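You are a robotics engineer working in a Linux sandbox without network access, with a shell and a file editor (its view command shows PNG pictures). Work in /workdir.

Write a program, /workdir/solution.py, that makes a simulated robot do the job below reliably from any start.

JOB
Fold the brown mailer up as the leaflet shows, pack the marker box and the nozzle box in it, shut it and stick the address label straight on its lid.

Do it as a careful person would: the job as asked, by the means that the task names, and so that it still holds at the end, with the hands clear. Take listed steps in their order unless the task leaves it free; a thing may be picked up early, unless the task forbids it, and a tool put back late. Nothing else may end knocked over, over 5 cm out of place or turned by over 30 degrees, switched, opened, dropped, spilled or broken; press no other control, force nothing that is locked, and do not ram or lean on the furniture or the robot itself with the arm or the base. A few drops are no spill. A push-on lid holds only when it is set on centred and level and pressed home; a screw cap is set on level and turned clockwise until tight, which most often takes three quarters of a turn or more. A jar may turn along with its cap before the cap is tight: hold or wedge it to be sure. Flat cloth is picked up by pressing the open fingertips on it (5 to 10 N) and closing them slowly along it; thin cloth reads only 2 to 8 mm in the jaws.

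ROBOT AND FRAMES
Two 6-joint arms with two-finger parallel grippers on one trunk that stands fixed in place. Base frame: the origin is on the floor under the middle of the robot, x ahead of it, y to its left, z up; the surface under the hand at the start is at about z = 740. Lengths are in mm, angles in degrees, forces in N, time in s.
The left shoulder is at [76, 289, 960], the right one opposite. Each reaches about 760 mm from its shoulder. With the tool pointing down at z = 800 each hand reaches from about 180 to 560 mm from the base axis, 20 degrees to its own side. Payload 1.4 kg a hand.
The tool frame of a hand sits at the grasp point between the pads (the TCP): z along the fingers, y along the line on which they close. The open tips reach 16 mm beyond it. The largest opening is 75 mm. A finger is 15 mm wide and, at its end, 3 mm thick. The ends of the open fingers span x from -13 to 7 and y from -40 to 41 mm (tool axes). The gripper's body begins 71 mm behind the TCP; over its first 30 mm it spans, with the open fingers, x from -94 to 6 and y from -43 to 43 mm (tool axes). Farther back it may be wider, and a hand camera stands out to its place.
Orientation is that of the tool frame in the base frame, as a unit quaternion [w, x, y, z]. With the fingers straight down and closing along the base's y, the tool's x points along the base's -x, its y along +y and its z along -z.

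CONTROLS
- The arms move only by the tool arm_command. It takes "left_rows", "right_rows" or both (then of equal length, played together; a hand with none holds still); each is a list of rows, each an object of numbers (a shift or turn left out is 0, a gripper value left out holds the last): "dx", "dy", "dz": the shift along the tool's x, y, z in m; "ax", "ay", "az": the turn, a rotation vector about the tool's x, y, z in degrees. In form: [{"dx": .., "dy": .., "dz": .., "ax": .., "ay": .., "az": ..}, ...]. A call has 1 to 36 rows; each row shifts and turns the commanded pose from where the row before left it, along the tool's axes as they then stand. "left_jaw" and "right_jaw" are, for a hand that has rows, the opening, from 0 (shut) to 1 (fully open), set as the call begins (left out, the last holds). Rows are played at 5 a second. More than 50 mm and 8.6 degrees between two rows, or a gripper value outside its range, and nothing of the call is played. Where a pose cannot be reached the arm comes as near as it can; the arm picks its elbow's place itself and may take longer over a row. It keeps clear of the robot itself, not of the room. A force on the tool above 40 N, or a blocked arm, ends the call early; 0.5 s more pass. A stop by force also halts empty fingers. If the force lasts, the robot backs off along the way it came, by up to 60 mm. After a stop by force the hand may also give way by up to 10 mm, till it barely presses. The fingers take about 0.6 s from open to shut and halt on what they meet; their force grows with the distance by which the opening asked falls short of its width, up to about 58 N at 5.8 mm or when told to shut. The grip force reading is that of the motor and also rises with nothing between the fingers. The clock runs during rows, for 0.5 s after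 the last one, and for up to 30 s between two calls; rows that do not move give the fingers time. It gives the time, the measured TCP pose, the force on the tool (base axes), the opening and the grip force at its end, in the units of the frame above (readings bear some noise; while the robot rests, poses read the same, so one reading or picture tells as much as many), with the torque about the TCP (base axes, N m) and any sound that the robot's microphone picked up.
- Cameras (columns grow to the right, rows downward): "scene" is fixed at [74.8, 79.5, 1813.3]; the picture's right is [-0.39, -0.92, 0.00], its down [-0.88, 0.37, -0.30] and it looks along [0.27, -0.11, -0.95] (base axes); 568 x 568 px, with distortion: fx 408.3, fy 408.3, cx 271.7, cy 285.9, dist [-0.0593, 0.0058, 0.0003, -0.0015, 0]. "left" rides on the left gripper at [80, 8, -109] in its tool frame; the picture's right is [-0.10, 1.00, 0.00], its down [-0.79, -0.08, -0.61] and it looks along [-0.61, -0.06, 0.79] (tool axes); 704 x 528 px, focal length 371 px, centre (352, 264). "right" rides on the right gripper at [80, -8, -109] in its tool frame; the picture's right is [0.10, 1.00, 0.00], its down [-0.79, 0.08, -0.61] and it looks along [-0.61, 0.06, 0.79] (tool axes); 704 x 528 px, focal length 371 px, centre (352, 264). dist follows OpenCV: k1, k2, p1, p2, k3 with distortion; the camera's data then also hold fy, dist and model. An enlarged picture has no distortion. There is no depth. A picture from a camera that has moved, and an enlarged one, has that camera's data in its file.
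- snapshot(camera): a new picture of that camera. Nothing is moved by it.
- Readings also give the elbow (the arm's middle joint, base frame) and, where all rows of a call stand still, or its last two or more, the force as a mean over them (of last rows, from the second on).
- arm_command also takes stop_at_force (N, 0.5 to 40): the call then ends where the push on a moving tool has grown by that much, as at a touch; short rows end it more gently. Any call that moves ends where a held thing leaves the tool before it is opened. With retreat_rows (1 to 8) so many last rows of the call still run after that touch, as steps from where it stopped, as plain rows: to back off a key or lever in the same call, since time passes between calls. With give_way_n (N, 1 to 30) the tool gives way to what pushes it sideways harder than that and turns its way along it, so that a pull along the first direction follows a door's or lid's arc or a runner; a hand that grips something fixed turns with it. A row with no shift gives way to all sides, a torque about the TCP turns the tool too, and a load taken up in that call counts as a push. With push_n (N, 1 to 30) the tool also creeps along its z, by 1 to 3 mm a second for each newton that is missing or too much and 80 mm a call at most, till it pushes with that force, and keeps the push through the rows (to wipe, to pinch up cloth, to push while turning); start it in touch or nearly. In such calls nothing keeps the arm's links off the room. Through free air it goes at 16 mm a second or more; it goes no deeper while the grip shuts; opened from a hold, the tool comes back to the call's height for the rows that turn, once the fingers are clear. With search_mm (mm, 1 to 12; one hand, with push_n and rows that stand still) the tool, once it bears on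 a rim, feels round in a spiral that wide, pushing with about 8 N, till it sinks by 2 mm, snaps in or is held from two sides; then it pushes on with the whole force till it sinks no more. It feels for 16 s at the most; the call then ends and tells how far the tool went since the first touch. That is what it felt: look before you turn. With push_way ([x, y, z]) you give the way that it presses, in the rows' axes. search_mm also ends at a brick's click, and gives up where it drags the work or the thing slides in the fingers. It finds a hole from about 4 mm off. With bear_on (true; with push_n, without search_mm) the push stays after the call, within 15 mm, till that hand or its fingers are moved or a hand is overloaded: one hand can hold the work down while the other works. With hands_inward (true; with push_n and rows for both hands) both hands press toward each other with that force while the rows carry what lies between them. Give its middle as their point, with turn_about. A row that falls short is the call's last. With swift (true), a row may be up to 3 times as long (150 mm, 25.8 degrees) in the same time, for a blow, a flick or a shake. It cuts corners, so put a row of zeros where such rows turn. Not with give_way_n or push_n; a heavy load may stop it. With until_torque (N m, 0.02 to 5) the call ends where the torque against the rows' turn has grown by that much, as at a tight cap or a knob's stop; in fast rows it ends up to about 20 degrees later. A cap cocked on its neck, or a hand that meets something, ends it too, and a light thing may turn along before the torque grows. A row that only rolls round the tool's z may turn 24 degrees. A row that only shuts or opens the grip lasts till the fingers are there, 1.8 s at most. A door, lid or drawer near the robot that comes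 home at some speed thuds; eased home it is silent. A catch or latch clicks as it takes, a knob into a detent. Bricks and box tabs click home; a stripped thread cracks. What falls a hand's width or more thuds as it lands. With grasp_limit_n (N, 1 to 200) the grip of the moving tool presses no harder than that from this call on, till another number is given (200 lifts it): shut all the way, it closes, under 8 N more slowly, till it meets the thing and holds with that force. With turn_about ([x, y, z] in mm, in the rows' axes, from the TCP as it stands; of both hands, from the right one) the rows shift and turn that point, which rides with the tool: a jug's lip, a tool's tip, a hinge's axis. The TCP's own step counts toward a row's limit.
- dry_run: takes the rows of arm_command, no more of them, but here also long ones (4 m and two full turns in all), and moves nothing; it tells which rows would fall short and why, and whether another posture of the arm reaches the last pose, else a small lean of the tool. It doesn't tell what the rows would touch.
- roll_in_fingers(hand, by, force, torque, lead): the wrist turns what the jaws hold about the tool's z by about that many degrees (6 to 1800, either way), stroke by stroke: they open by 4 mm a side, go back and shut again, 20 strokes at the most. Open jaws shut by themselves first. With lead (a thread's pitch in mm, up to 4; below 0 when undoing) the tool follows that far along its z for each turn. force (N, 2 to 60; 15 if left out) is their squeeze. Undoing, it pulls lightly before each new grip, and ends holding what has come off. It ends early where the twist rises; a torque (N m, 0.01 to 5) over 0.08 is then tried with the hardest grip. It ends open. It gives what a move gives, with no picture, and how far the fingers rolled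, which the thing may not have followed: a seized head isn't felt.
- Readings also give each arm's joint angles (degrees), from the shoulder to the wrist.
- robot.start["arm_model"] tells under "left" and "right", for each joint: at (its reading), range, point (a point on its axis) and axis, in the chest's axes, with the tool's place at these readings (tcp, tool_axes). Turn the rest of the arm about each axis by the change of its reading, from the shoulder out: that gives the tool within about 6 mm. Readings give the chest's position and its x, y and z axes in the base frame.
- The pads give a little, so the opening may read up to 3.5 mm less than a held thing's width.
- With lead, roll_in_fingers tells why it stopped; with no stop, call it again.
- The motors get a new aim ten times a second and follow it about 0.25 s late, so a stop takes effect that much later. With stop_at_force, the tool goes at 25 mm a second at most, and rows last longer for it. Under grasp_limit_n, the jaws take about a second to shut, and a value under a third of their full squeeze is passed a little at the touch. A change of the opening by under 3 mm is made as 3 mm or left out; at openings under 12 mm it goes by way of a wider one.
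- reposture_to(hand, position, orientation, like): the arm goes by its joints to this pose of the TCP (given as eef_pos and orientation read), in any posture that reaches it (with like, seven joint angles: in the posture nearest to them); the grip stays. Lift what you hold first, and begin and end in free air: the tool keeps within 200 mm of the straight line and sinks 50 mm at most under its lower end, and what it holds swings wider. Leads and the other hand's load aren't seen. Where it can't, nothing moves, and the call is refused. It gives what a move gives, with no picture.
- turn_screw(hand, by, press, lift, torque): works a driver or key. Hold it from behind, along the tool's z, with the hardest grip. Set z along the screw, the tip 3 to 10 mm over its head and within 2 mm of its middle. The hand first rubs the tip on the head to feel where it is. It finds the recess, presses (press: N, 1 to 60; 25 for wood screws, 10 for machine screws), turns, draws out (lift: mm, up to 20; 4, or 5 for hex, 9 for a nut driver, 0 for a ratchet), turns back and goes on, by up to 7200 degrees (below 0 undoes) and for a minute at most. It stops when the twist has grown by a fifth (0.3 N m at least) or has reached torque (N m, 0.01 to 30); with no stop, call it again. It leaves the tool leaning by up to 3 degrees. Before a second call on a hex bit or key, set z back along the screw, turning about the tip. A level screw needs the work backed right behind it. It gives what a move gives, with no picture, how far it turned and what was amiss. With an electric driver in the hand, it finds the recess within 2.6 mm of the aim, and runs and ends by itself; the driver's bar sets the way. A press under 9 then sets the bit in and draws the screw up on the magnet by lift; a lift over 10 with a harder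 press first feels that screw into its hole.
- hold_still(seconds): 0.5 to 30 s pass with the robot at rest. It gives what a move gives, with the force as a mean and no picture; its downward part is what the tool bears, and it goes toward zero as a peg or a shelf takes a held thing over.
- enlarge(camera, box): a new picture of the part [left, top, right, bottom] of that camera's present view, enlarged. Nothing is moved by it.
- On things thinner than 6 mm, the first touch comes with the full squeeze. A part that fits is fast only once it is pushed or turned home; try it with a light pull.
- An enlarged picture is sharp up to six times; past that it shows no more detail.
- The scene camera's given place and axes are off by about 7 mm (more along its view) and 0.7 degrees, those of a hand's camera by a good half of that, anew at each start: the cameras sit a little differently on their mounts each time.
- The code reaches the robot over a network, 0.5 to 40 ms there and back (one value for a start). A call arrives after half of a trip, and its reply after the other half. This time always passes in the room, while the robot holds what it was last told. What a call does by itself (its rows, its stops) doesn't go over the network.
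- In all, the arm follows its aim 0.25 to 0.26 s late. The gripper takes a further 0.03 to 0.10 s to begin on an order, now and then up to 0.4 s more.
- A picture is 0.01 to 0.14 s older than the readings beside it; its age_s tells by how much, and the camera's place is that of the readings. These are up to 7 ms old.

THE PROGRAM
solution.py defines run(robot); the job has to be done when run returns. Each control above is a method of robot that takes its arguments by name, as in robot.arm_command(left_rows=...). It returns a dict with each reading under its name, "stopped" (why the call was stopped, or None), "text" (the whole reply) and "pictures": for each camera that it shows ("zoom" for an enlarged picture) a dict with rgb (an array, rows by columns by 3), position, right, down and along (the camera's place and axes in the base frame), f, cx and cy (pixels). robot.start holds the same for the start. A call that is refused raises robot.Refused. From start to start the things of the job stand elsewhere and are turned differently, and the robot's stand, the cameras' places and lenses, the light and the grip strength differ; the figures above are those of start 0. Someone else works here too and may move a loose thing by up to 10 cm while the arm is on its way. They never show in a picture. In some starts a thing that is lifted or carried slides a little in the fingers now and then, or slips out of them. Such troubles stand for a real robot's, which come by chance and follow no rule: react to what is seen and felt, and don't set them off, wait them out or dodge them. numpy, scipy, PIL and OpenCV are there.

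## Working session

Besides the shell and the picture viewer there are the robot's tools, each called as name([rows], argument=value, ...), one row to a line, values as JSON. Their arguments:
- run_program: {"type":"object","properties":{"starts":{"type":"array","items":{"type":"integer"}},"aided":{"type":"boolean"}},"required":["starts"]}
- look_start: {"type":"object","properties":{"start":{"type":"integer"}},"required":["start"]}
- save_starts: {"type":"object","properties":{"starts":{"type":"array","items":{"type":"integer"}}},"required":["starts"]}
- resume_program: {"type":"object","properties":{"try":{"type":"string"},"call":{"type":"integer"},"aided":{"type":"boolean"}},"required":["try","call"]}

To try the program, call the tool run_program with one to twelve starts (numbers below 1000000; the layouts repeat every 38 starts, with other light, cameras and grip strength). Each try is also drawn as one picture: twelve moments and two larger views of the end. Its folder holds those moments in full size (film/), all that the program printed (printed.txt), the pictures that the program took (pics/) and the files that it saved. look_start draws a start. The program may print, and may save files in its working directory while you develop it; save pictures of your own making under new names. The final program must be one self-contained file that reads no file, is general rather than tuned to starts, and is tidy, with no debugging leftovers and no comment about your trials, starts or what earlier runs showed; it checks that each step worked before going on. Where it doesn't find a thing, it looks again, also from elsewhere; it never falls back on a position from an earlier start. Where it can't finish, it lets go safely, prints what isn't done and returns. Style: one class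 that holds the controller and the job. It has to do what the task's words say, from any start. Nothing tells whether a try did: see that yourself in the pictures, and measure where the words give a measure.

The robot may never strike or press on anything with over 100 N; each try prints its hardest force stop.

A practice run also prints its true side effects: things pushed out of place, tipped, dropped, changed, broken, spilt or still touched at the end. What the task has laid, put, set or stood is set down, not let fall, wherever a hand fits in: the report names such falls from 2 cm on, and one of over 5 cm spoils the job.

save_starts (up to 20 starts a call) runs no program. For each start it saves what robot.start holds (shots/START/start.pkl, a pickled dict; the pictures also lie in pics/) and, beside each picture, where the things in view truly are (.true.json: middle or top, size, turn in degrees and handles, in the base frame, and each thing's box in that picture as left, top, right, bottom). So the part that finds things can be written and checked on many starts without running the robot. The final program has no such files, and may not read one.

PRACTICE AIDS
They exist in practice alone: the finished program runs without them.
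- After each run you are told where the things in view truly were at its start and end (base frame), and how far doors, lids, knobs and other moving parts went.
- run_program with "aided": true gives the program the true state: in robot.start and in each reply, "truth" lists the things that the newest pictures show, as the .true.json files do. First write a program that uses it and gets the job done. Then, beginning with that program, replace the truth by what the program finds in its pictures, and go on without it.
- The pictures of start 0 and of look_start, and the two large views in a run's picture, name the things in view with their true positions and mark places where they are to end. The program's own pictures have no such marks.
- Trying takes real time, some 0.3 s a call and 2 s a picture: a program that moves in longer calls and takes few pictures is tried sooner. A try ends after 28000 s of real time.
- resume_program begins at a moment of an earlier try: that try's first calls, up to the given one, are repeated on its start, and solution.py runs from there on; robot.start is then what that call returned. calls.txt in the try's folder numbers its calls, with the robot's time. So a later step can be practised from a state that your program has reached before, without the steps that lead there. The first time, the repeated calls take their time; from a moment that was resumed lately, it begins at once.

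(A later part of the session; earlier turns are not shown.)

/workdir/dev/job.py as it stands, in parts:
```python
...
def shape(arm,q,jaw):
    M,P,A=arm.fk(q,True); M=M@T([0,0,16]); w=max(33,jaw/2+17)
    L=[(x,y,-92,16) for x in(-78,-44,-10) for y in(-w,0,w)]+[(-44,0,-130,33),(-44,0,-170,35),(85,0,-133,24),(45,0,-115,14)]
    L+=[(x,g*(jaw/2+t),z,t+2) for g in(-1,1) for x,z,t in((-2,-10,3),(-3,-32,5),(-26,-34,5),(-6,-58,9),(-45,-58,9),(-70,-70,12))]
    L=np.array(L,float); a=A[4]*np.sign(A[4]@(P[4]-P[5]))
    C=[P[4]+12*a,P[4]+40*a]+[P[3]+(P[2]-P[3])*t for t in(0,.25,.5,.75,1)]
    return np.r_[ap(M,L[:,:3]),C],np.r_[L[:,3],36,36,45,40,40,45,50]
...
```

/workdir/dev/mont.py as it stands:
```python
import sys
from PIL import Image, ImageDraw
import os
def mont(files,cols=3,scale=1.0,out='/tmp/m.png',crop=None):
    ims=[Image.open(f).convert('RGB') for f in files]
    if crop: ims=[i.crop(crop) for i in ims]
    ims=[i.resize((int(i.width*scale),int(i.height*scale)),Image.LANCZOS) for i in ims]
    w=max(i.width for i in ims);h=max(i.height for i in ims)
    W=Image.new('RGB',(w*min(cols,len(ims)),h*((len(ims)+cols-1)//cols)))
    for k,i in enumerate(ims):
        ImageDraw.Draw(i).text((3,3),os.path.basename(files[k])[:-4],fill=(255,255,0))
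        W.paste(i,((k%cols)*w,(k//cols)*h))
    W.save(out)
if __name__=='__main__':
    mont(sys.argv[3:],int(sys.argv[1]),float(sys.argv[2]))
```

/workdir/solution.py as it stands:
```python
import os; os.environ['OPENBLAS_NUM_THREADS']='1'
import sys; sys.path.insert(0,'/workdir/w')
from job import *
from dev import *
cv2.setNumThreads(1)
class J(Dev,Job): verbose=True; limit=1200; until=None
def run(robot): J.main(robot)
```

run_program(starts=[0,13,24,25,35], aided=true)

```text
start 0: the program ran to its end; ended at 156 s after 89 calls; force stops 0; side effects: none; picture: runs/065_start0/film.png
truly, at the start (base frame, mm): brown mailer middle [382.0, -150.0, 741.0], turned -122.0 degrees; marker box middle [382.0, 368.0, 758.0], turned -46.0 degrees; brown mailer inside top [386.0, -152.0, 743.0], turned -122.0 degrees; nozzle box middle [440.0, 308.0, 758.0], turned -46.0 degrees; address label middle [463.0, -479.0, 815.0], turned -68.0 degrees; brown mailer right outer wall middle [316.0, -257.0, 741.0], turned to -0.0 degrees (shut 90.0, open 0.0); brown mailer front wall middle [307.0, -103.0, 741.0], turned to 0.0 degrees (shut 90.0, open 0.0); brown mailer left front ear middle [368.0, -6.0, 741.0], turned to -0.0 degrees (shut 90.0, open 0.0); brown mailer right front ear middle [247.0, -202.0, 741.0], turned to -0.0 degrees (shut 90.0, open 0.0); brown mailer back wall middle [458.0, -196.0, 741.0], turned to -0.0 degrees (shut 90.0, open 0.0); brown mailer right wall top middle [298.0, -288.0, 741.0], turned to 0.0 degrees (shut 90.0, open 0.0); brown mailer right back ear middle [397.0, -294.0, 741.0], turned to 0.0 degrees (shut 90.0, open 0.0); brown mailer right inner wall middle [279.0, -318.0, 741.0], turned to 0.0 degrees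 (shut 90.0, open 0.0); brown mailer left outer wall middle [448.0, -42.0, 741.0], turned to -0.0 degrees (shut 90.0, open 0.0); brown mailer left wall top middle [467.0, -12.0, 741.0], turned to 0.0 degrees (shut 90.0, open 0.0); brown mailer left inner wall middle [485.0, 18.0, 741.0], turned to 0.0 degrees (shut 90.0, open 0.0)
truly, at the end (base frame, mm): brown mailer middle [382.0, -150.0, 742.0], turned -122.0 degrees; marker box middle [382.0, 368.0, 758.0], turned -46.0 degrees; brown mailer inside top [386.0, -152.0, 743.0], turned -122.0 degrees; nozzle box middle [440.0, 308.0, 758.0], turned -46.0 degrees; address label middle [463.0, -479.0, 815.0], turned -68.0 degrees; brown mailer right inner wall middle [279.0, -318.0, 742.0], turned to -0.0 degrees (shut 90.0, open 0.0); brown mailer right wall top middle [298.0, -288.0, 742.0], turned to -0.0 degrees (shut 90.0, open 0.0); web order board middle [404.0, 331.0, 744.0], turned -46.0 degrees; brown mailer right outer wall middle [316.0, -257.0, 742.0], turned to 0.0 degrees (shut 90.0, open 0.0); brown mailer right back ear middle [397.0, -294.0, 742.0], turned to 0.0 degrees (shut 90.0, open 0.0); brown mailer right front ear middle [247.0, -202.0, 742.0], turned to -0.0 degrees (shut 90.0, open 0.0); label feeder middle [500.0, -463.0, 777.0], turned -68.0 degrees; brown mailer right lid wing middle [477.0, -333.0, 742.0], turned to 0.0 degrees (shut 90.0, open 0.0); brown mailer back wall middle [458.0, -196.0, 741.0], turned to 0.0 degrees (shut 90.0, open 0.0); brown mailer front wall middle [307.0, -103.0, 742.0], turned to -0.0 degrees (shut 90.0, open 0.0); brown mailer lid middle [533.0, -242.0, 742.0], turned to 0.0 degrees (shut 90.0, open 0.0)
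truly, parts that move: brown mailer right outer wall turns from 90 (shut) to 0 (open) degrees: -0 at the start, -0 to -0 on the way, 0 at the end; brown mailer front wall turns from 90 (shut) to 0 (open) degrees: 0 at the start, 0 to 0 on the way, -0 at the end; brown mailer left front ear turns from 90 (shut) to 0 (open) degrees: -0 at the start, -0 to -0 on the way, 0 at the end; brown mailer right front ear turns from 90 (shut) to 0 (open) degrees: -0 at the start, -0 to -0 on the way, -0 at the end; brown mailer back wall turns from 90 (shut) to 0 (open) degrees: -0 at the start, -0 to -0 on the way, 0 at the end; brown mailer right wall top turns from 90 (shut) to 0 (open) degrees: 0 at the start, 0 to 0 on the way, -0 at the end; brown mailer right back ear turns from 90 (shut) to 0 (open) degrees: 0 at the start, 0 to 0 on the way, 0 at the end; brown mailer right inner wall turns from 90 (shut) to 0 (open) degrees: 0 at the start, 0 to 0 on the way, -0 at the end

start 13: the program ran to its end; ended at 303 s after 214 calls; force stops 0; side effects: none; picture: runs/065_start13/film.png
truly, at the start (base frame, mm): brown mailer middle [287.0, 113.0, 741.0], turned -102.0 degrees; marker box middle [345.0, 510.0, 758.0], turned -28.0 degrees; brown mailer inside top [291.0, 112.0, 743.0], turned -102.0 degrees; nozzle box middle [419.0, 471.0, 758.0], turned -28.0 degrees; address label middle [417.0, -276.0, 815.0], turned -60.0 degrees; brown mailer right outer wall middle [260.0, -10.0, 741.0], turned to -0.0 degrees (shut 90.0, open 0.0); brown mailer right wall top middle [252.0, -45.0, 741.0], turned to 0.0 degrees (shut 90.0, open 0.0); brown mailer right back ear middle [348.0, -18.0, 741.0], turned to 0.0 degrees (shut 90.0, open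 0.0); brown mailer right inner wall middle [244.0, -79.0, 741.0], turned to 0.0 degrees (shut 90.0, open 0.0); brown mailer right front ear middle [176.0, 20.0, 741.0], turned to -0.0 degrees (shut 90.0, open 0.0); brown mailer back wall middle [374.0, 94.0, 741.0], turned to -0.0 degrees (shut 90.0, open 0.0); brown mailer front wall middle [200.0, 132.0, 741.0], turned to 0.0 degrees (shut 90.0, open 0.0); brown mailer right lid wing middle [436.0, -28.0, 741.0], turned to 0.0 degrees (shut 90.0, open 0.0); brown mailer lid middle [459.0, 75.0, 741.0], turned to -0.0 degrees (shut 90.0, open 0.0); brown mailer left outer wall middle [314.0, 236.0, 741.0], turned to -0.0 degrees (shut 90.0, open 0.0); brown mailer left back ear middle [397.0, 207.0, 741.0], turned to 0.0 degrees (shut 90.0, open 0.0)
truly, at the end (base frame, mm): brown mailer middle [399.0, 48.0, 742.0], turned -90.0 degrees; marker box middle [345.0, 510.0, 758.0], turned -28.0 degrees; brown mailer inside top [403.0, 48.0, 743.0], turned -90.0 degrees; nozzle box middle [419.0, 471.0, 758.0], turned -28.0 degrees; address label middle [417.0, -276.0, 815.0], turned -60.0 degrees; web order board middle [378.0, 482.0, 744.0], turned -28.0 degrees; label feeder middle [452.0, -256.0, 777.0], turned -60.0 degrees; brown mailer left inner wall middle [397.0, 246.0, 742.0], turned to -0.0 degrees (shut 90.0, open 0.0); brown mailer left wall top middle [398.0, 210.0, 742.0], turned to 0.0 degrees (shut 90.0, open 0.0); brown mailer left front ear middle [310.0, 163.0, 742.0], turned to 0.6 degrees (shut 90.0, open 0.0); brown mailer left outer wall middle [398.0, 174.0, 742.0], turned to 0.1 degrees (shut 90.0, open 0.0); brown mailer right inner wall middle [400.0, -149.0, 742.0], turned to -0.0 degrees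 (shut 90.0, open 0.0); brown mailer right wall top middle [400.0, -113.0, 742.0], turned to -0.0 degrees (shut 90.0, open 0.0); web order leaflet middle [645.0, 420.0, 873.0], turned -90.0 degrees; brown mailer left back ear middle [486.0, 164.0, 742.0], turned to 0.3 degrees (shut 90.0, open 0.0); brown mailer right front ear middle [312.0, -67.0, 742.0], turned to 0.0 degrees (shut 90.0, open 0.0)
truly, parts that move: brown mailer right outer wall turns from 90 (shut) to 0 (open) degrees: -0 at the start, -0 to -0 on the way, 0 at the end; brown mailer right wall top turns from 90 (shut) to 0 (open) degrees: 0 at the start, 0 to 0 on the way, -0 at the end; brown mailer right back ear turns from 90 (shut) to 0 (open) degrees: 0 at the start, 0 to 139.3 on the way, 82.2 at the end; brown mailer right inner wall turns from 90 (shut) to 0 (open) degrees: 0 at the start, 0 to 0 on the way, -0 at the end; brown mailer right front ear turns from 90 (shut) to 0 (open) degrees: -0 at the start, -0 to -0 on the way, 0 at the end; brown mailer back wall turns from 90 (shut) to 0 (open) degrees: -0 at the start, -0.3 to 0.1 on the way, 0 at the end; brown mailer front wall turns from 90 (shut) to 0 (open) degrees: 0 at the start, 0 to 12.5 on the way, -0 at the end; brown mailer right lid wing turns from 90 (shut) to 0 (open) degrees: 0 at the start, 0 to 0.1 on the way, 0.1 at the end

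start 24: the program ran to its end; ended at 186 s after 114 calls; force stops 0; side effects: none; picture: runs/065_start24/film.png
truly, at the start (base frame, mm): brown mailer middle [447.0, -25.0, 741.0], turned -54.0 degrees; marker box middle [443.0, 370.0, 758.0], turned 26.0 degrees; brown mailer inside top [450.0, -23.0, 743.0], turned -54.0 degrees; nozzle box middle [518.0, 406.0, 758.0], turned 26.0 degrees; address label middle [567.0, -350.0, 815.0], turned -124.0 degrees; brown mailer left front ear middle [308.0, 17.0, 741.0], turned to -0.0 degrees (shut 90.0, open 0.0); brown mailer front wall middle [375.0, -77.0, 741.0], turned to 0.0 degrees (shut 90.0, open 0.0); brown mailer left outer wall middle [373.0, 77.0, 741.0], turned to -0.0 degrees (shut 90.0, open 0.0); brown mailer left wall top middle [352.0, 106.0, 741.0], turned to -0.0 degrees (shut 90.0, open 0.0); brown mailer left inner wall middle [332.0, 135.0, 741.0], turned to 0.0 degrees (shut 90.0, open 0.0); brown mailer right front ear middle [442.0, -170.0, 741.0], turned to -0.0 degrees (shut 90.0, open 0.0); web order board middle [485.0, 379.0, 744.0], turned 26.0 degrees; brown mailer left back ear middle [451.0, 119.0, 741.0], turned to 0.0 degrees (shut 90.0, open 0.0); brown mailer back wall middle [519.0, 27.0, 741.0], turned to -0.0 degrees (shut 90.0, open 0.0); brown mailer right outer wall middle [520.0, -127.0, 741.0], turned to -0.0 degrees (shut 90.0, open 0.0); brown mailer right wall top middle [541.0, -157.0, 741.0], turned to 0.0 degrees (shut 90.0, open 0.0)
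truly, at the end (base frame, mm): brown mailer middle [462.0, -47.0, 741.0], turned -54.0 degrees; marker box middle [443.0, 370.0, 758.0], turned 26.0 degrees; brown mailer inside top [466.0, -44.0, 743.0], turned -54.0 degrees; nozzle box middle [518.0, 406.0, 758.0], turned 26.0 degrees; address label middle [567.0, -350.0, 815.0], turned -124.0 degrees; web order board middle [485.0, 379.0, 744.0], turned 26.0 degrees; brown mailer left inner wall middle [346.0, 112.0, 742.0], turned to 0.0 degrees (shut 90.0, open 0.0); brown mailer right front ear middle [460.0, -191.0, 742.0], turned to 0.0 degrees (shut 90.0, open 0.0); brown mailer left wall top middle [367.0, 84.0, 742.0], turned to 0.0 degrees (shut 90.0, open 0.0); label feeder middle [600.0, -372.0, 777.0], turned -124.0 degrees; brown mailer left back ear middle [465.0, 98.0, 742.0], turned to 0.0 degrees (shut 90.0, open 0.0); brown mailer front wall middle [391.0, -99.0, 742.0], turned to 0.1 degrees (shut 90.0, open 0.0); brown mailer left lid wing middle [542.0, 143.0, 742.0], turned to 0.1 degrees (shut 90.0, open 0.0); brown mailer left outer wall middle [388.0, 55.0, 742.0], turned to 0.0 degrees (shut 90.0, open 0.0); brown mailer right wall top middle [558.0, -177.0, 742.0], turned to 0.0 degrees (shut 90.0, open 0.0); brown mailer right inner wall middle [579.0, -205.0, 742.0], turned to 0.0 degrees (shut 90.0, open 0.0)
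truly, parts that move: brown mailer left front ear turns from 90 (shut) to 0 (open) degrees: -0 at the start, -0 to -0 on the way, 0 at the end; brown mailer front wall turns from 90 (shut) to 0 (open) degrees: 0 at the start, 0 to 0.1 on the way, 0.1 at the end; brown mailer left outer wall turns from 90 (shut) to 0 (open) degrees: -0 at the start, -0 to -0 on the way, 0 at the end; brown mailer left wall top turns from 90 (shut) to 0 (open) degrees: -0 at the start, -0 to -0 on the way, 0 at the end; brown mailer left inner wall turns from 90 (shut) to 0 (open) degrees: 0 at the start, 0 to 0 on the way, 0 at the end; brown mailer right front ear turns from 90 (shut) to 0 (open) degrees: -0 at the start, -0 to -0 on the way, 0 at the end; brown mailer left back ear turns from 90 (shut) to 0 (open) degrees: 0 at the start, 0 to 0 on the way, 0 at the end; brown mailer back wall turns from 90 (shut) to 0 (open) degrees: -0 at the start, -0 to -0 on the way, 0 at the end

start 25: the program ran to its end; ended at 110 s after 61 calls; force stops 0; side effects: none; picture: runs/065_start25/film.png
truly, at the start (base frame, mm): brown mailer middle [470.0, 5.0, 741.0], turned -96.0 degrees; marker box middle [653.0, 351.0, 758.0], turned -166.0 degrees; brown mailer inside top [474.0, 5.0, 743.0], turned -96.0 degrees; nozzle box middle [571.0, 330.0, 758.0], turned -166.0 degrees; address label middle [632.0, -367.0, 815.0], turned -123.0 degrees; brown mailer right front ear middle [370.0, -100.0, 741.0], turned to -0.0 degrees (shut 90.0, open 0.0); brown mailer front wall middle [381.0, 14.0, 741.0], turned to -0.0 degrees (shut 90.0, open 0.0); brown mailer right outer wall middle [456.0, -120.0, 741.0], turned to -0.0 degrees (shut 90.0, open 0.0);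 brown mailer right wall top middle [453.0, -156.0, 741.0], turned to 0.0 degrees (shut 90.0, open 0.0); brown mailer right inner wall middle [449.0, -191.0, 741.0], turned to 0.0 degrees (shut 90.0, open 0.0); brown mailer right back ear middle [545.0, -119.0, 741.0], turned to 0.0 degrees (shut 90.0, open 0.0); brown mailer left front ear middle [394.0, 128.0, 741.0], turned to -0.0 degrees (shut 90.0, open 0.0); brown mailer back wall middle [558.0, -4.0, 741.0], turned to -0.0 degrees (shut 90.0, open 0.0); brown mailer left outer wall middle [483.0, 130.0, 741.0], turned to -0.0 degrees (shut 90.0, open 0.0); brown mailer left wall top middle [486.0, 166.0, 741.0], turned to 0.0 degrees (shut 90.0, open 0.0); brown mailer right lid wing middle [634.0, -119.0, 741.0], turned to 0.0 degrees (shut 90.0, open 0.0)
truly, at the end (base frame, mm): brown mailer middle [470.0, 5.0, 741.0], turned -96.0 degrees; marker box middle [653.0, 351.0, 758.0], turned -166.0 degrees; brown mailer inside top [474.0, 5.0, 743.0], turned -96.0 degrees; nozzle box middle [571.0, 330.0, 758.0], turned -166.0 degrees; address label middle [632.0, -367.0, 815.0], turned -123.0 degrees; brown mailer right inner wall middle [449.0, -191.0, 741.0], turned to 0.0 degrees (shut 90.0, open 0.0); brown mailer right wall top middle [453.0, -156.0, 741.0], turned to 0.0 degrees (shut 90.0, open 0.0); brown mailer right front ear middle [370.0, -100.0, 741.0], turned to -0.0 degrees (shut 90.0, open 0.0); brown mailer right outer wall middle [456.0, -120.0, 741.0], turned to -0.0 degrees (shut 90.0, open 0.0); brown mailer left inner wall middle [490.0, 201.0, 741.0], turned to 0.0 degrees (shut 90.0, open 0.0); brown mailer left front ear middle [394.0, 128.0, 741.0], turned to -0.0 degrees (shut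 90.0, open 0.0); brown mailer left wall top middle [486.0, 166.0, 741.0], turned to 0.0 degrees (shut 90.0, open 0.0); web order board middle [610.0, 350.0, 744.0], turned -166.0 degrees; label feeder middle [666.0, -389.0, 777.0], turned -123.0 degrees; brown mailer left outer wall middle [483.0, 130.0, 741.0], turned to -0.0 degrees (shut 90.0, open 0.0); brown mailer right back ear middle [545.0, -119.0, 741.0], turned to 0.0 degrees (shut 90.0, open 0.0)
truly, parts that move: brown mailer right front ear turns from 90 (shut) to 0 (open) degrees: -0 at the start, -0 to -0 on the way, -0 at the end; brown mailer front wall turns from 90 (shut) to 0 (open) degrees: -0 at the start, -0 to -0 on the way, -0 at the end; brown mailer right outer wall turns from 90 (shut) to 0 (open) degrees: -0 at the start, -0 to -0 on the way, -0 at the end; brown mailer right wall top turns from 90 (shut) to 0 (open) degrees: 0 at the start, 0 to 0 on the way, 0 at the end; brown mailer right inner wall turns from 90 (shut) to 0 (open) degrees: 0 at the start, 0 to 0 on the way, 0 at the end; brown mailer right back ear turns from 90 (shut) to 0 (open) degrees: 0 at the start, 0 to 0 on the way, 0 at the end; brown mailer left front ear turns from 90 (shut) to 0 (open) degrees: -0 at the start, -0 to -0 on the way, -0 at the end; brown mailer back wall turns from 90 (shut) to 0 (open) degrees: -0 at the start, -0 to -0 on the way, -0 at the end

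start 35: the program ran to its end; ended at 183 s after 114 calls; force stops 0; side effects: none; picture: runs/065_start35/film.png
truly, at the start (base frame, mm): brown mailer middle [408.0, -31.0, 741.0], turned -90.0 degrees; marker box middle [412.0, 330.0, 758.0], turned 32.0 degrees; brown mailer inside top [412.0, -31.0, 743.0], turned -90.0 degrees; nozzle box middle [483.0, 375.0, 758.0], turned 32.0 degrees; address label middle [463.0, -379.0, 815.0], turned -95.0 degrees; brown mailer right front ear middle [321.0, -147.0, 741.0], turned to -0.0 degrees (shut 90.0, open 0.0); brown mailer front wall middle [319.0, -32.0, 741.0], turned to 0.0 degrees (shut 90.0, open 0.0); brown mailer right outer wall middle [408.0, -157.0, 741.0], turned to -0.0 degrees (shut 90.0, open 0.0); brown mailer right wall top middle [409.0, -193.0, 741.0], turned to 0.0 degrees (shut 90.0, open 0.0); brown mailer right inner wall middle [409.0, -228.0, 741.0], turned to 0.0 degrees (shut 90.0, open 0.0); brown mailer left front ear middle [320.0, 83.0, 741.0], turned to -0.0 degrees (shut 90.0, open 0.0); brown mailer left wall top middle [407.0, 131.0, 741.0], turned to 0.0 degrees (shut 90.0, open 0.0); brown mailer left inner wall middle [407.0, 166.0, 741.0], turned to 0.0 degrees (shut 90.0, open 0.0); brown mailer left outer wall middle [407.0, 95.0, 741.0], turned to -0.0 degrees (shut 90.0, open 0.0); brown mailer right back ear middle [496.0, -146.0, 741.0], turned to 0.0 degrees (shut 90.0, open 0.0); brown mailer back wall middle [497.0, -31.0, 741.0], turned to -0.0 degrees (shut 90.0, open 0.0)
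truly, at the end (base frame, mm): brown mailer middle [408.0, -31.0, 741.0], turned -90.0 degrees; marker box middle [412.0, 330.0, 758.0], turned 32.0 degrees; brown mailer inside top [412.0, -31.0, 743.0], turned -90.0 degrees; nozzle box middle [483.0, 375.0, 758.0], turned 32.0 degrees; address label middle [463.0, -379.0, 815.0], turned -95.0 degrees; web order board middle [452.0, 344.0, 744.0], turned 32.0 degrees; label feeder middle [504.0, -382.0, 777.0], turned -95.0 degrees; brown mailer right inner wall middle [409.0, -228.0, 742.0], turned to -0.0 degrees (shut 90.0, open 0.0); brown mailer right wall top middle [409.0, -193.0, 742.0], turned to -0.0 degrees (shut 90.0, open 0.0); brown mailer left inner wall middle [407.0, 166.0, 742.0], turned to -0.0 degrees (shut 90.0, open 0.0); brown mailer right front ear middle [321.0, -147.0, 742.0], turned to 0.0 degrees (shut 90.0, open 0.0); brown mailer right outer wall middle [408.0, -157.0, 742.0], turned to 0.0 degrees (shut 90.0, open 0.0); brown mailer left wall top middle [407.0, 131.0, 742.0], turned to -0.0 degrees (shut 90.0, open 0.0); brown mailer left front ear middle [320.0, 83.0, 742.0], turned to -0.0 degrees (shut 90.0, open 0.0); brown mailer left outer wall middle [407.0, 95.0, 742.0], turned to 0.0 degrees (shut 90.0, open 0.0); brown mailer right back ear middle [496.0, -146.0, 742.0], turned to 0.0 degrees (shut 90.0, open 0.0)
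truly, parts that move: brown mailer right front ear turns from 90 (shut) to 0 (open) degrees: -0 at the start, -0 to -0 on the way, 0 at the end; brown mailer front wall turns from 90 (shut) to 0 (open) degrees: 0 at the start, 0 to 0 on the way, 0 at the end; brown mailer right outer wall turns from 90 (shut) to 0 (open) degrees: -0 at the start, -0 to -0 on the way, 0 at the end; brown mailer right wall top turns from 90 (shut) to 0 (open) degrees: 0 at the start, 0 to 0 on the way, -0 at the end; brown mailer right inner wall turns from 90 (shut) to 0 (open) degrees: 0 at the start, 0 to 0 on the way, -0 at the end; brown mailer left front ear turns from 90 (shut) to 0 (open) degrees: -0 at the start, -0 to -0 on the way, -0 at the end; brown mailer left wall top turns from 90 (shut) to 0 (open) degrees: 0 at the start, 0 to 0 on the way, -0 at the end; brown mailer left inner wall turns from 90 (shut) to 0 (open) degrees: 0 at the start, 0 to 0 on the way, -0 at the end
```

```bash
cd /workdir; for k in 0 13 24 25 35; do echo "--- $k"; grep -E "^==|way|!!|>>|PRINT|Error|look.*step|STOP|File" runs/065_start$k/log.txt | cut -c1-170; done
```

```text
--- 0
== 55 raise the front wall t=105 real=156 cpu=18
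  way back_ear right 1s
  >> 64 stopped in row 11 (left hand): the arm was blocked (hand on something outside); the commanded pose is now the measured one
  PRINT Trouble while trying to raise the front wall: the left arm was stopped: stopped in row 11 (left hand): the arm was blocked (hand on something outside); the comman
  look 72 step slr moved 1 M(393,-142,-120) err (1,-0,0.0) 0.96/440 rbe -1/0 fw 0/0 lbe 1/? 0.5s
== 73 raise the front wall t=131 real=191 cpu=20
  way back_ear right 1s
  >> 80 stopped in row 11 (left hand): the arm was blocked (hand on something outside); the commanded pose is now the measured one
  PRINT Trouble while trying to raise the front wall: the left arm was stopped: stopped in row 11 (left hand): the arm was blocked (hand on something outside); the comman
  look 88 step slr moved 1 M(393,-142,-120) err (1,-0,0.0) 0.97/438 rbe -1/0 fw 0/0 lbe 1/? 0.5s
== 89 GAVE UP t=156 real=218 cpu=21
--- 13
== 55 raise the front wall t=100 real=176 cpu=17
  way drag (380,30,-103) left -50 3s
  look 83 step slr moved 49 M(345,61,-101) err (-1,0,0.8) 0.06/29 0.95/489 lbe 2/0 fw 0/0 rbe 7/? 2.0s
== 84 raise the front wall t=129 real=238 cpu=22
  way back_ear right 1s
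  look 137 step slr moved 0 M(345,61,-101) err (-0,-0,0.9) 0.95/501 lbe 1/0 fw 0/0 rbe 82/? 0.6s
== 138 raise the front wall t=205 real=343 cpu=25
  way carry (395,45,-90) right right back ear [-0. -1. -0.] 10 2s
  look 154 step slr moved 2 M(394,43,-90) err (-1,0,0.5) 0.98/454  fw -1/? 0.2s
== 155 raise the front wall t=225 real=371 cpu=27
  way front_wall right 0s
  !! 177 the right hand slipped off the front wall
  PRINT Trouble while trying to raise the front wall: the right hand slipped off the front wall.
  look 183 step slr moved 1 M(394,43,-90) err (-1,1,0.7) 0.98/454  fw -2/? 0.3s
== 184 raise the front wall t=263 real=428 cpu=28
  way front_wall right 0s
  !! 207 the right hand slipped off the front wall
  PRINT Trouble while trying to raise the front wall: the right hand slipped off the front wall.
  look 213 step slr moved 1 M(394,43,-89) err (-2,-0,0.8) 0.99/454  fw -1/? 0.3s
== 214 GAVE UP t=302 real=487 cpu=29
--- 24
== 55 raise the front wall t=114 real=184 cpu=17
  way drag (485,-45,-51) right -50 3s
  look 70 step sl moved 29 M(467,-23,-50) err (0,1,0.6) 0.87/320 lbe 0/0 fw 0/0 rbe 91/? 0.3s
== 71 raise the front wall t=134 real=223 cpu=20
  way carry (455,0,-90) right right back ear [-0. -1. -0.] 30 1s
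  !! 81 the right hand missed the right back ear
  PRINT Trouble while trying to raise the front wall: the right hand missed the right back ear.
  look 85 step sl moved 0 M(466,-23,-50) err (-0,1,0.6) 0.86/316 fw 0/0 0.3s
== 86 raise the front wall t=152 real=244 cpu=22
  way carry (455,0,-90) right right back ear [-0. -1. -0.] 30 1s
  !! 96 the right hand missed the right back ear
  PRINT Trouble while trying to raise the front wall: the right hand missed the right back ear.
  look 100 step sl moved 0 M(466,-23,-50) err (-0,1,0.6) 0.86/317 fw 0/0 0.3s
== 101 raise the front wall t=170 real=266 cpu=24
  way carry (455,0,-90) right right back ear [-0. -1. -0.] 30 1s
  !! 109 the right hand missed the right back ear
  PRINT Trouble while trying to raise the front wall: the right hand missed the right back ear.
  look 113 step sl moved 0 M(466,-23,-50) err (-0,1,0.6) 0.87/319 fw 0/0 0.2s
== 114 GAVE UP t=186 real=285 cpu=26
--- 25
== 55 raise the front wall t=106 real=177 cpu=16
  !! 55 there is no place for the mailer
  PRINT Trouble while trying to raise the front wall: there is no place for the mailer.
  look 57 step sr moved 0 M(471,-14,-98) err (0,-0,-0.0) 0.94/238 rbe 1/0 fw 0/? lbe 1/? 0.5s
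== 58 raise the front wall t=108 real=181 cpu=17
  !! 58 there is no place for the mailer
  PRINT Trouble while trying to raise the front wall: there is no place for the mailer.
  look 60 step sr moved 0 M(471,-15,-98) err (0,-0,-0.0) 0.94/238 rbe 1/0 fw 0/? lbe 1/? 0.5s
== 61 GAVE UP t=109 real=185 cpu=18
--- 35
== 55 raise the front wall t=108 real=178 cpu=16
  way front_wall right 0s
  !! 79 the right hand slipped off the front wall
  PRINT Trouble while trying to raise the front wall: the right hand slipped off the front wall.
  look 85 step slr moved 0 M(400,-24,-89) err (1,0,0.1) 0.91/420 rbe -1/0 fw 0/? lbe 1/? 0.5s
== 86 raise the front wall t=148 real=241 cpu=18
  way front_wall right 0s
  >> 104 stopped in row 2 (left hand): the arm was blocked (hand on something outside); the commanded pose is now the measured one
  PRINT Trouble while trying to raise the front wall: the left arm was stopped: stopped in row 2 (left hand): the arm was blocked (hand on something outside); the command
  look 113 step slr moved 1 M(399,-24,-89) err (1,-0,0.1) 0.91/429 rbe 0/0 fw 0/? lbe 1/? 0.6s
== 114 GAVE UP t=182 real=284 cpu=19
```

```bash
cd /workdir && sed -n '/== 155/,/== 214/p' runs/065_start13/log.txt | cut -c1-150; echo; sed -n '/== 55/,/GAVE/p' runs/065_start35/log.txt | cut -c1-150; echo; sed -n '/== 55/,/== 73/p' runs/065_start0/log.txt | cut -c1-150
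```

```text
== 155 raise the front wall t=225 real=371 cpu=27
  way front_wall right 0s
  look 160 hold slr moved 2 M(394,42,-90) err (1,1,0.7) 0.98/258  0.2s
     161 hold 31 l at [11.1 36.5 12.1] lag [ 0.9  1.5 -0.1] w 30.6
     162 hold 33 l at [ 6.5 29.2 -2. ] lag [5.5 8.8 6. ] w 30.4
  look 165 peel slr moved 1 M(394,43,-89) err (0,1,0.8) 0.84/220  0.2s
     166 peel 87 r at [  32.6 -106.4   10.8] lag [-0.6  1.   0.9] w 41.8
     171 peel 89 r at [  39.2 -109.3   -1.2] lag [-7.2  5.8  5.9] w 41.8
     172 peel 90 r at [ 42.2 -97.1   2. ] lag [-10.2  -3.3   2.7] w 42.4
     173 bear 37 l at [ 7.2 27.3 -3. ] lag [ 5.4 10.5  7. ] w 30.4
     174 peel 92 r at [ 42.5 -94.9   2.4] lag [-10.5  -5.5   2.3] w 42.8
     175 peel 94 r at [ 42.1 -93.   15. ] lag [-10.1  -5.7   4.2] w 42.8
     176 peel 94 r at [ 42.8 -91.6  17.2] lag [-10.8  -6.6   4.4] w 42.8
     177 peel 94 r at [ 26.3 -39.   50. ] lag [  5.7 -58.7 -25.8] w 41.8
  !! 177 the right hand slipped off the front wall
  PRINT Trouble while trying to raise the front wall: the right hand slipped off the front wall.
     178 lift 269 l at [-15.1  42.7  56.1] lag [ 0.9 -0.2  1.3] w 30.6
  look 183 step slr moved 1 M(394,43,-90) err (-1,1,0.7) 0.98/454  fw -2/? 0.3s
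== 184 raise the front wall t=263 real=428 cpu=28
  way front_wall right 0s
  look 189 hold slr moved 2 M(395,42,-89) err (0,1,0.8) 0.99/260  0.2s
     190 hold 31 l at [13.4 38.5 14.2] lag [-1.4 -0.5 -2.2] w 30.6
     193 hold 33 l at [ 6.2 31.  -2. ] lag [5.8 7.  6. ] w 30.6
  look 196 peel slr moved 0 M(395,42,-89) err (0,1,0.9) 0.84/225  0.2s
     197 peel 87 r at [  34.5 -106.7    9.5] lag [-2.5  1.3  2.2] w 41.8
     202 peel 89 r at [  39.9 -110.2   -1.2] lag [-7.8  6.8  5.9] w 41.6
     203 peel 90 r at [ 41.4 -97.2   1.5] lag [-9.4 -3.2  3.2] w 42.4
     204 bear 37 l at [ 7.1 29.2 -2.4] lag [5.2 8.6 6.4] w 30.6
     205 peel 92 r at [ 42.  -94.9   2.5] lag [-10.   -5.6   2.2] w 42.8
     206 peel 94 r at [ 41.6 -92.8  15.3] lag [-9.6 -5.9  3.9] w 42.8
     207 peel 94 r at [ 28.9 -49.6  39.5] lag [  3.1 -48.6 -17.9] w 41.8
  !! 207 the right hand slipped off the front wall
  PRINT Trouble while trying to raise the front wall: the right hand slipped off the front wall.
     208 lift 269 l at [-17.   41.7  55.1] lag [2.5 0.8 2.4] w 30.6
  look 213 step slr moved 1 M(394,43,-89) err (-2,-0,0.8) 0.99/454  fw -1/? 0.3s
== 214 GAVE UP t=302 real=487 cpu=29

== 55 raise the front wall t=108 real=178 cpu=16
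  way front_wall right 0s
  look 60 hold slr moved 1 M(400,-24,-88) err (1,-0,0.1) 0.98/280  0.2s
     61 hold 31 l at [11.6 35.2 11.1] lag [0.4 2.8 0.9] w 30.2
     66 hold 33 l at [ 2.2 31.4 -7. ] lag [ 9.8  6.6 11. ] w 30.2
  look 69 peel slr moved 0 M(400,-23,-88) err (0,-0,0.1) 0.80/217  0.2s
     70 peel 87 r at [  34.  -108.1    9.9] lag [-2.   2.7  1.7] w 42.0
     75 peel 89 r at [  37.  -109.9    1.2] lag [-5.   6.5  3.5] w 41.9
     76 peel 90 r at [ 38.4 -97.7   4.1] lag [-6.4 -2.7  0.6] w 42.4
     77 bear 37 l at [ 3.6 30.2 -7.1] lag [ 8.7  7.8 11.1] w 30.2
     78 peel 92 r at [ 38.2 -94.9   5.1] lag [-6.2 -5.5 -0.4] w 42.9
     79 peel 94 r at [ 11.1 -21.8  59.4] lag [ 20.9 -76.9 -40.2] w 42.0
  !! 79 the right hand slipped off the front wall
  PRINT Trouble while trying to raise the front wall: the right hand slipped off the front wall.
     80 lift 269 l at [-15.1  42.4  55. ] lag [0.6 0.2 2.4] w 30.2
  look 85 step slr moved 0 M(400,-24,-89) err (1,0,0.1) 0.91/420 rbe -1/0 fw 0/? lbe 1/? 0.5s
== 86 raise the front wall t=148 real=241 cpu=18
  way front_wall right 0s
  look 91 hold slr moved 0 M(400,-24,-88) err (0,0,0.2) 0.97/280  0.2s
     92 hold 31 l at [12.6 35.1 10.5] lag [-0.6  2.9  1.5] w 29.5
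     95 hold 33 l at [ 4.2 32.2 -6.9] lag [ 7.8  5.8 10.9] w 29.5
  look 98 peel slr moved 0 M(400,-23,-88) err (0,0,0.2) 0.80/219  0.2s
     99 peel 87 r at [  33.1 -107.6    9.6] lag [-1.1  2.2  2.1] w 42.0
     102 peel 89 r at [  36.6 -109.3    1. ] lag [-4.6  5.9  3.7] w 41.9
     103 peel 90 r at [ 37.8 -97.8   3.8] lag [-5.8 -2.6  0.9] w 42.4
  >> 104 stopped in row 2 (left hand): the arm was blocked (hand on something outside); the commanded pose is now the measured one
  PRINT Trouble while trying to raise the front wall: the left arm was stopped: stopped in row 2 (left hand): the arm was blocked (hand on something o
     105 lift 269 l at [-17.3  33.9  44.2] lag [ 1.1  6.3 12.1] w 29.5
     106 lift 269 r at [  53.  -103.9   61.3] lag [ 0.3 -3.4 -0.2] w 42.0
  look 113 step slr moved 1 M(399,-24,-89) err (1,-0,0.1) 0.91/429 rbe 0/0 fw 0/? lbe 1/? 0.6s
== 114 GAVE UP t=182 real=284 cpu=19

== 55 raise the front wall t=105 real=156 cpu=18
  way back_ear right 1s
  look 60 hold slr moved 0 M(393,-142,-120) err (0,0,-0.0) 0.94/284  0.2s
     61 hold 31 l at [ 0.7 43.6 13.6] lag [-0.7  1.4 -1.6] w 74.9
  >> 64 stopped in row 11 (left hand): the arm was blocked (hand on something outside); the commanded pose is now the measured one
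  PRINT Trouble while trying to raise the front wall: the left arm was stopped: stopped in row 11 (left hand): the arm was blocked (hand on something 
     65 lift 269 l at [-27.9  26.9  48.3] lag [1.1 5.  8.5] w 74.9
  look 72 step slr moved 1 M(393,-142,-120) err (1,-0,0.0) 0.96/440 rbe -1/0 fw 0/0 lbe 1/? 0.5s
== 73 raise the front wall t=131 real=191 cpu=20
```

```bash
cd /workdir && ls runs | head -100 | tr '\n' ' '; echo; ls w_old; grep -n "def peel" -A42 w_old/*.py | cut -c1-220; cat runs/032*/solution.py | head -40
```

```text
003_start1 004_start5 005_start35 005_start5 006_start5 007_start5 008_start6 009_start5 010_start5 011_start35 012_start35 013_start35 014_start35 015_start35 016_start35 017_start35 018_start35 019_start35 020_start35 021_start35 022_start35 023_start35 024_start35 025_start35 026_start35 027_start35 028_start35 029_start35 030_start35 031_start35 032_start35 033_start35 034_start35 035_start35 036_start35 037_start35 038_start35 039_start35 040_start35 041_start35 042_start35 043_start35 044_start35 045_start35 046_start35 047_start35 048_start35 049_start35 050_start35 051_start35 052_start35 053_start35 054_start35 055_start35 056_start35 057_start35 058_start35 059_start35 060_start19 060_start22 060_start32 060_start35 060_start4 060_start6 061_start0 061_start13 061_start19 061_start24 061_start35 061_start6 062_start0 063_start0 064_start0 064_start13 064_start24 064_start35 064_start6 065_start0 065_start13 065_start24 065_start25 065_start35 
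__pycache__
ctl.py
dev.py
geo.py
label.py
lid.py
ops.py
opt.py
stub.py
w_old/ops.py:23:    def peel(self, h, name, along, length, camera, push=8, pull=3, side=0, top=45, lean=10, jaw=42, first=None):
w_old/ops.py-24-        u = PANELS[name].out
w_old/ops.py-25-        hinge = PANELS[name].hinge * [1, 1, 0] + along + (6 * np.sin(np.radians(side)) - 1) * Z
w_old/ops.py-26-
w_old/ops.py-27-        def way(a, inward=0, up=0, out=0, high=0, leaning=None):
w_old/ops.py-28-            R = tilt(camera, (-camera, side), (-u, lean + max(0, (leaning or a) - 12) * .55))
w_old/ops.py-29-            G = self.finger(hinge + swung(u, a, length + out) + high * Z, R, u, jaw)[0]
w_old/ops.py-30-            return G, self.place(O, R, swung(u, a, -inward, up))[1]
w_old/ops.py-31-
w_old/ops.py-32-        self.travel(h, way(0, out=8, high=30), jaw)
w_old/ops.py-33-        first and first()
w_old/ops.py-34-        self.move(h, [way(0, out=5, high=7)], 6)
w_old/ops.py-35-        self.settle(h)
w_old/ops.py-36-        self.move(h, [way(0, 0, -1.5, 4), way(0, 0, -3, 4)], 3)
w_old/ops.py-37-        self.rep(h, 'landed'); self.see('', h, False)
w_old/ops.py-38-        self.move(h, [way(0, 4, -3), way(0, push, -3)], 5)
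w_old/ops.py-39-        self.rep(h, 'pushed'); self.see('', h, False)
w_old/ops.py-40-        self.move(h, [way(a, push * (1 - max(0, a - 20) / 80), pull * min(1, (a + 2) / 14))
w_old/ops.py-41-                      for a in (0, 1, 2, 4, 7, 10, 14, 18, 24, 30, top)], 3)
w_old/ops.py-42-        self.rep(h, 'peeled')
w_old/ops.py-43-        self.wait(4)
w_old/ops.py-44-        self.move(h, [way(top * .7, 4, 1, leaning=top), way(top * .45, leaning=top), way(top * .45, out=15, leaning=top),
w_old/ops.py-45-                      way(top * .45, out=15, high=35, leaning=top)], 8)
w_old/ops.py-46-
w_old/ops.py-47-    def fold(self, h, name, along, length, camera, side=0, force=3, lean=(20, 30), top=145, first=None):
w_old/ops.py-48-        u, rest = PANELS[name].out, self.angles.get(name, 15)
w_old/ops.py-49-        hinge = PANELS[name].hinge + along
w_old/ops.py-50-
w_old/ops.py-51-        def way(a, inward=0, up=0, off=O):
w_old/ops.py-52-            p = hinge + swung(u, a, length) + swung(u, max(a, 85 - lean[0]), -13, -4)
w_old/ops.py-53-            p[2] = max(p[2], 2.5 + 6 * np.sin(np.radians(side)))
w_old/ops.py-54-            return self.place(p + off, tilt(camera, (-camera, side), (-u, np.interp(a, (30, 90), lean))), swung(u, a, -inward, up))
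w_old/ops.py-55-
w_old/ops.py-56-        self.travel(h, way(rest, off=28 * u + 30 * Z), 0)
w_old/ops.py-57-        first and first()
w_old/ops.py-58-        self.move(h, [way(rest, off=12 * u)], 8)
w_old/ops.py-59-        self.settle(h, 1.5)
w_old/ops.py-60-        self.move(h, [way(rest), way(rest, 3)] + [way(a, np.interp(a, (20, 60), (force, 0)), .8 * force)
w_old/ops.py-61-                                                  for a in np.arange(rest + 4, max(60, rest + 5), 8)], 5)
w_old/ops.py-62-        for a in np.linspace(72, top, 6):
w_old/ops.py-63-            self.move(h, [way(a, 0, force)], 6)
w_old/ops.py-64-            force = np.clip(force + .15 * (self.meant(h) - self.at(h))[:3, 3] @ swung(u, a, 0, 1), 1, 12)
w_old/ops.py-65-        self.wait(8)
import sys; sys.path.insert(0,'/workdir/dev')
from job import *
def run(robot):
    s=Job.resume(robot,'030_start35',80)
    s.park('right'); s.park('left'); s.see()
    s.peel('right',(40,-56.4),-Y,64.8,X,top=42,first=lambda:s.hold('left',(25,30),jaw=30,deg=40,f=25,az=35),dbg=True); s.see()
    s.mark('peeled')
```

```bash
cd /workdir && head -4 runs/065_start25/log.txt | cut -c1-220; head -4 runs/065_start24/log.txt | cut -c1-220; head -4 runs/065_start0/log.txt | cut -c1-220; sed -n '62,66p' runs/065_start0/calls.txt | cut -c1-300; ls runs/065_start0 runs/065_start24/ov; python dev/mont.py 1 1 runs/065_start24/ov/70.jpg runs/065_start25/ov/55.jpg 2>&1 | tail -1
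```

```text
discover 5 m [455.  12.] -96  l [736. 331.] -90 
cal 45 M [471.2 -15. ] -98 table [ 361. 1100.] res [13.   7.9  4.5  2.8] 20 tips 1.2
discover 54 l [766. 294.] -92  l [ 617. -392.] -125 (-1,-1,0.0) mb [668. 324.] -78 (-1,-1,0.5) nb [588. 303.] -78 (3,2,0.1) b [622. 329.] -78 
== 55 raise the front wall t=106 real=177 cpu=16
discover 5 m [459. -20.] -54  l [701. 372.] -88 
cal 45 M [450.4  -2.8] -51 table [ 304. 1060.] res [3.8 3.6 3.4 2.4] 20 tips 1.5
discover 54 l [676. 397.] -86  l [ 586. -319.] -121 (-4,-1,0.6) mb [426. 392.] -61 (2,2,0.5) nb [501. 432.] -61 (1,0,-0.0) b [463. 409.] -61 
== 55 raise the front wall t=114 real=184 cpu=17
discover 5 m [ 391. -160.] -122  l [612. 256.] -90 
cal 45 M [ 393.6 -141.6] -120 table [226. 826.] res [3.  2.8 2.8 2.2] 20 tips 1.0
discover 54 l [602. 280.] -89  l [ 480. -468.] -66 (-2,-3,-0.1) mb [381. 373.] -134 (-1,-4,-0.1) nb [441. 315.] -135 (-0,-4,-0.3) b [410. 341.] -135 
== 55 raise the front wall t=105 real=156 cpu=18
62 115.7 s arm_command
63 116.4 s arm_command
64 119.6 s arm_command
65 121.0 s arm_command
66 125.5 s arm_command
runs/065_start0:
calls.txt
film
film.png
log.txt
ov
pics
printed.txt
solution.py
st

runs/065_start24/ov:
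100.jpg
100.pkl
105.jpg
105.pkl
113.jpg
113.pkl
5.jpg
5.pkl
54.jpg
54.pkl
59.jpg
59.pkl
70.jpg
70.pkl
75.jpg
75.pkl
85.jpg
85.pkl
90.jpg
90.pkl
FileNotFoundError: [Errno 2] No such file or directory: 'runs/065_start25/ov/55.jpg'
```

```bash
cd /workdir && python - <<'E'
import cv2,numpy as np
a=cv2.imread('runs/065_start24/ov/70.jpg'); b=cv2.imread('runs/065_start25/ov/54.jpg')
print(a.shape,b.shape)
b=b[:,:400+533*2]
w=max(a.shape[1],b.shape[1]); W=np.zeros((800,w,3),'u1'); W[:400,:a.shape[1]]=a; W[400:,:b.shape[1]]=b
cv2.imwrite('/tmp/m.png',W)
E
```

```text
(400, 933, 3) (400, 2532, 3)
```

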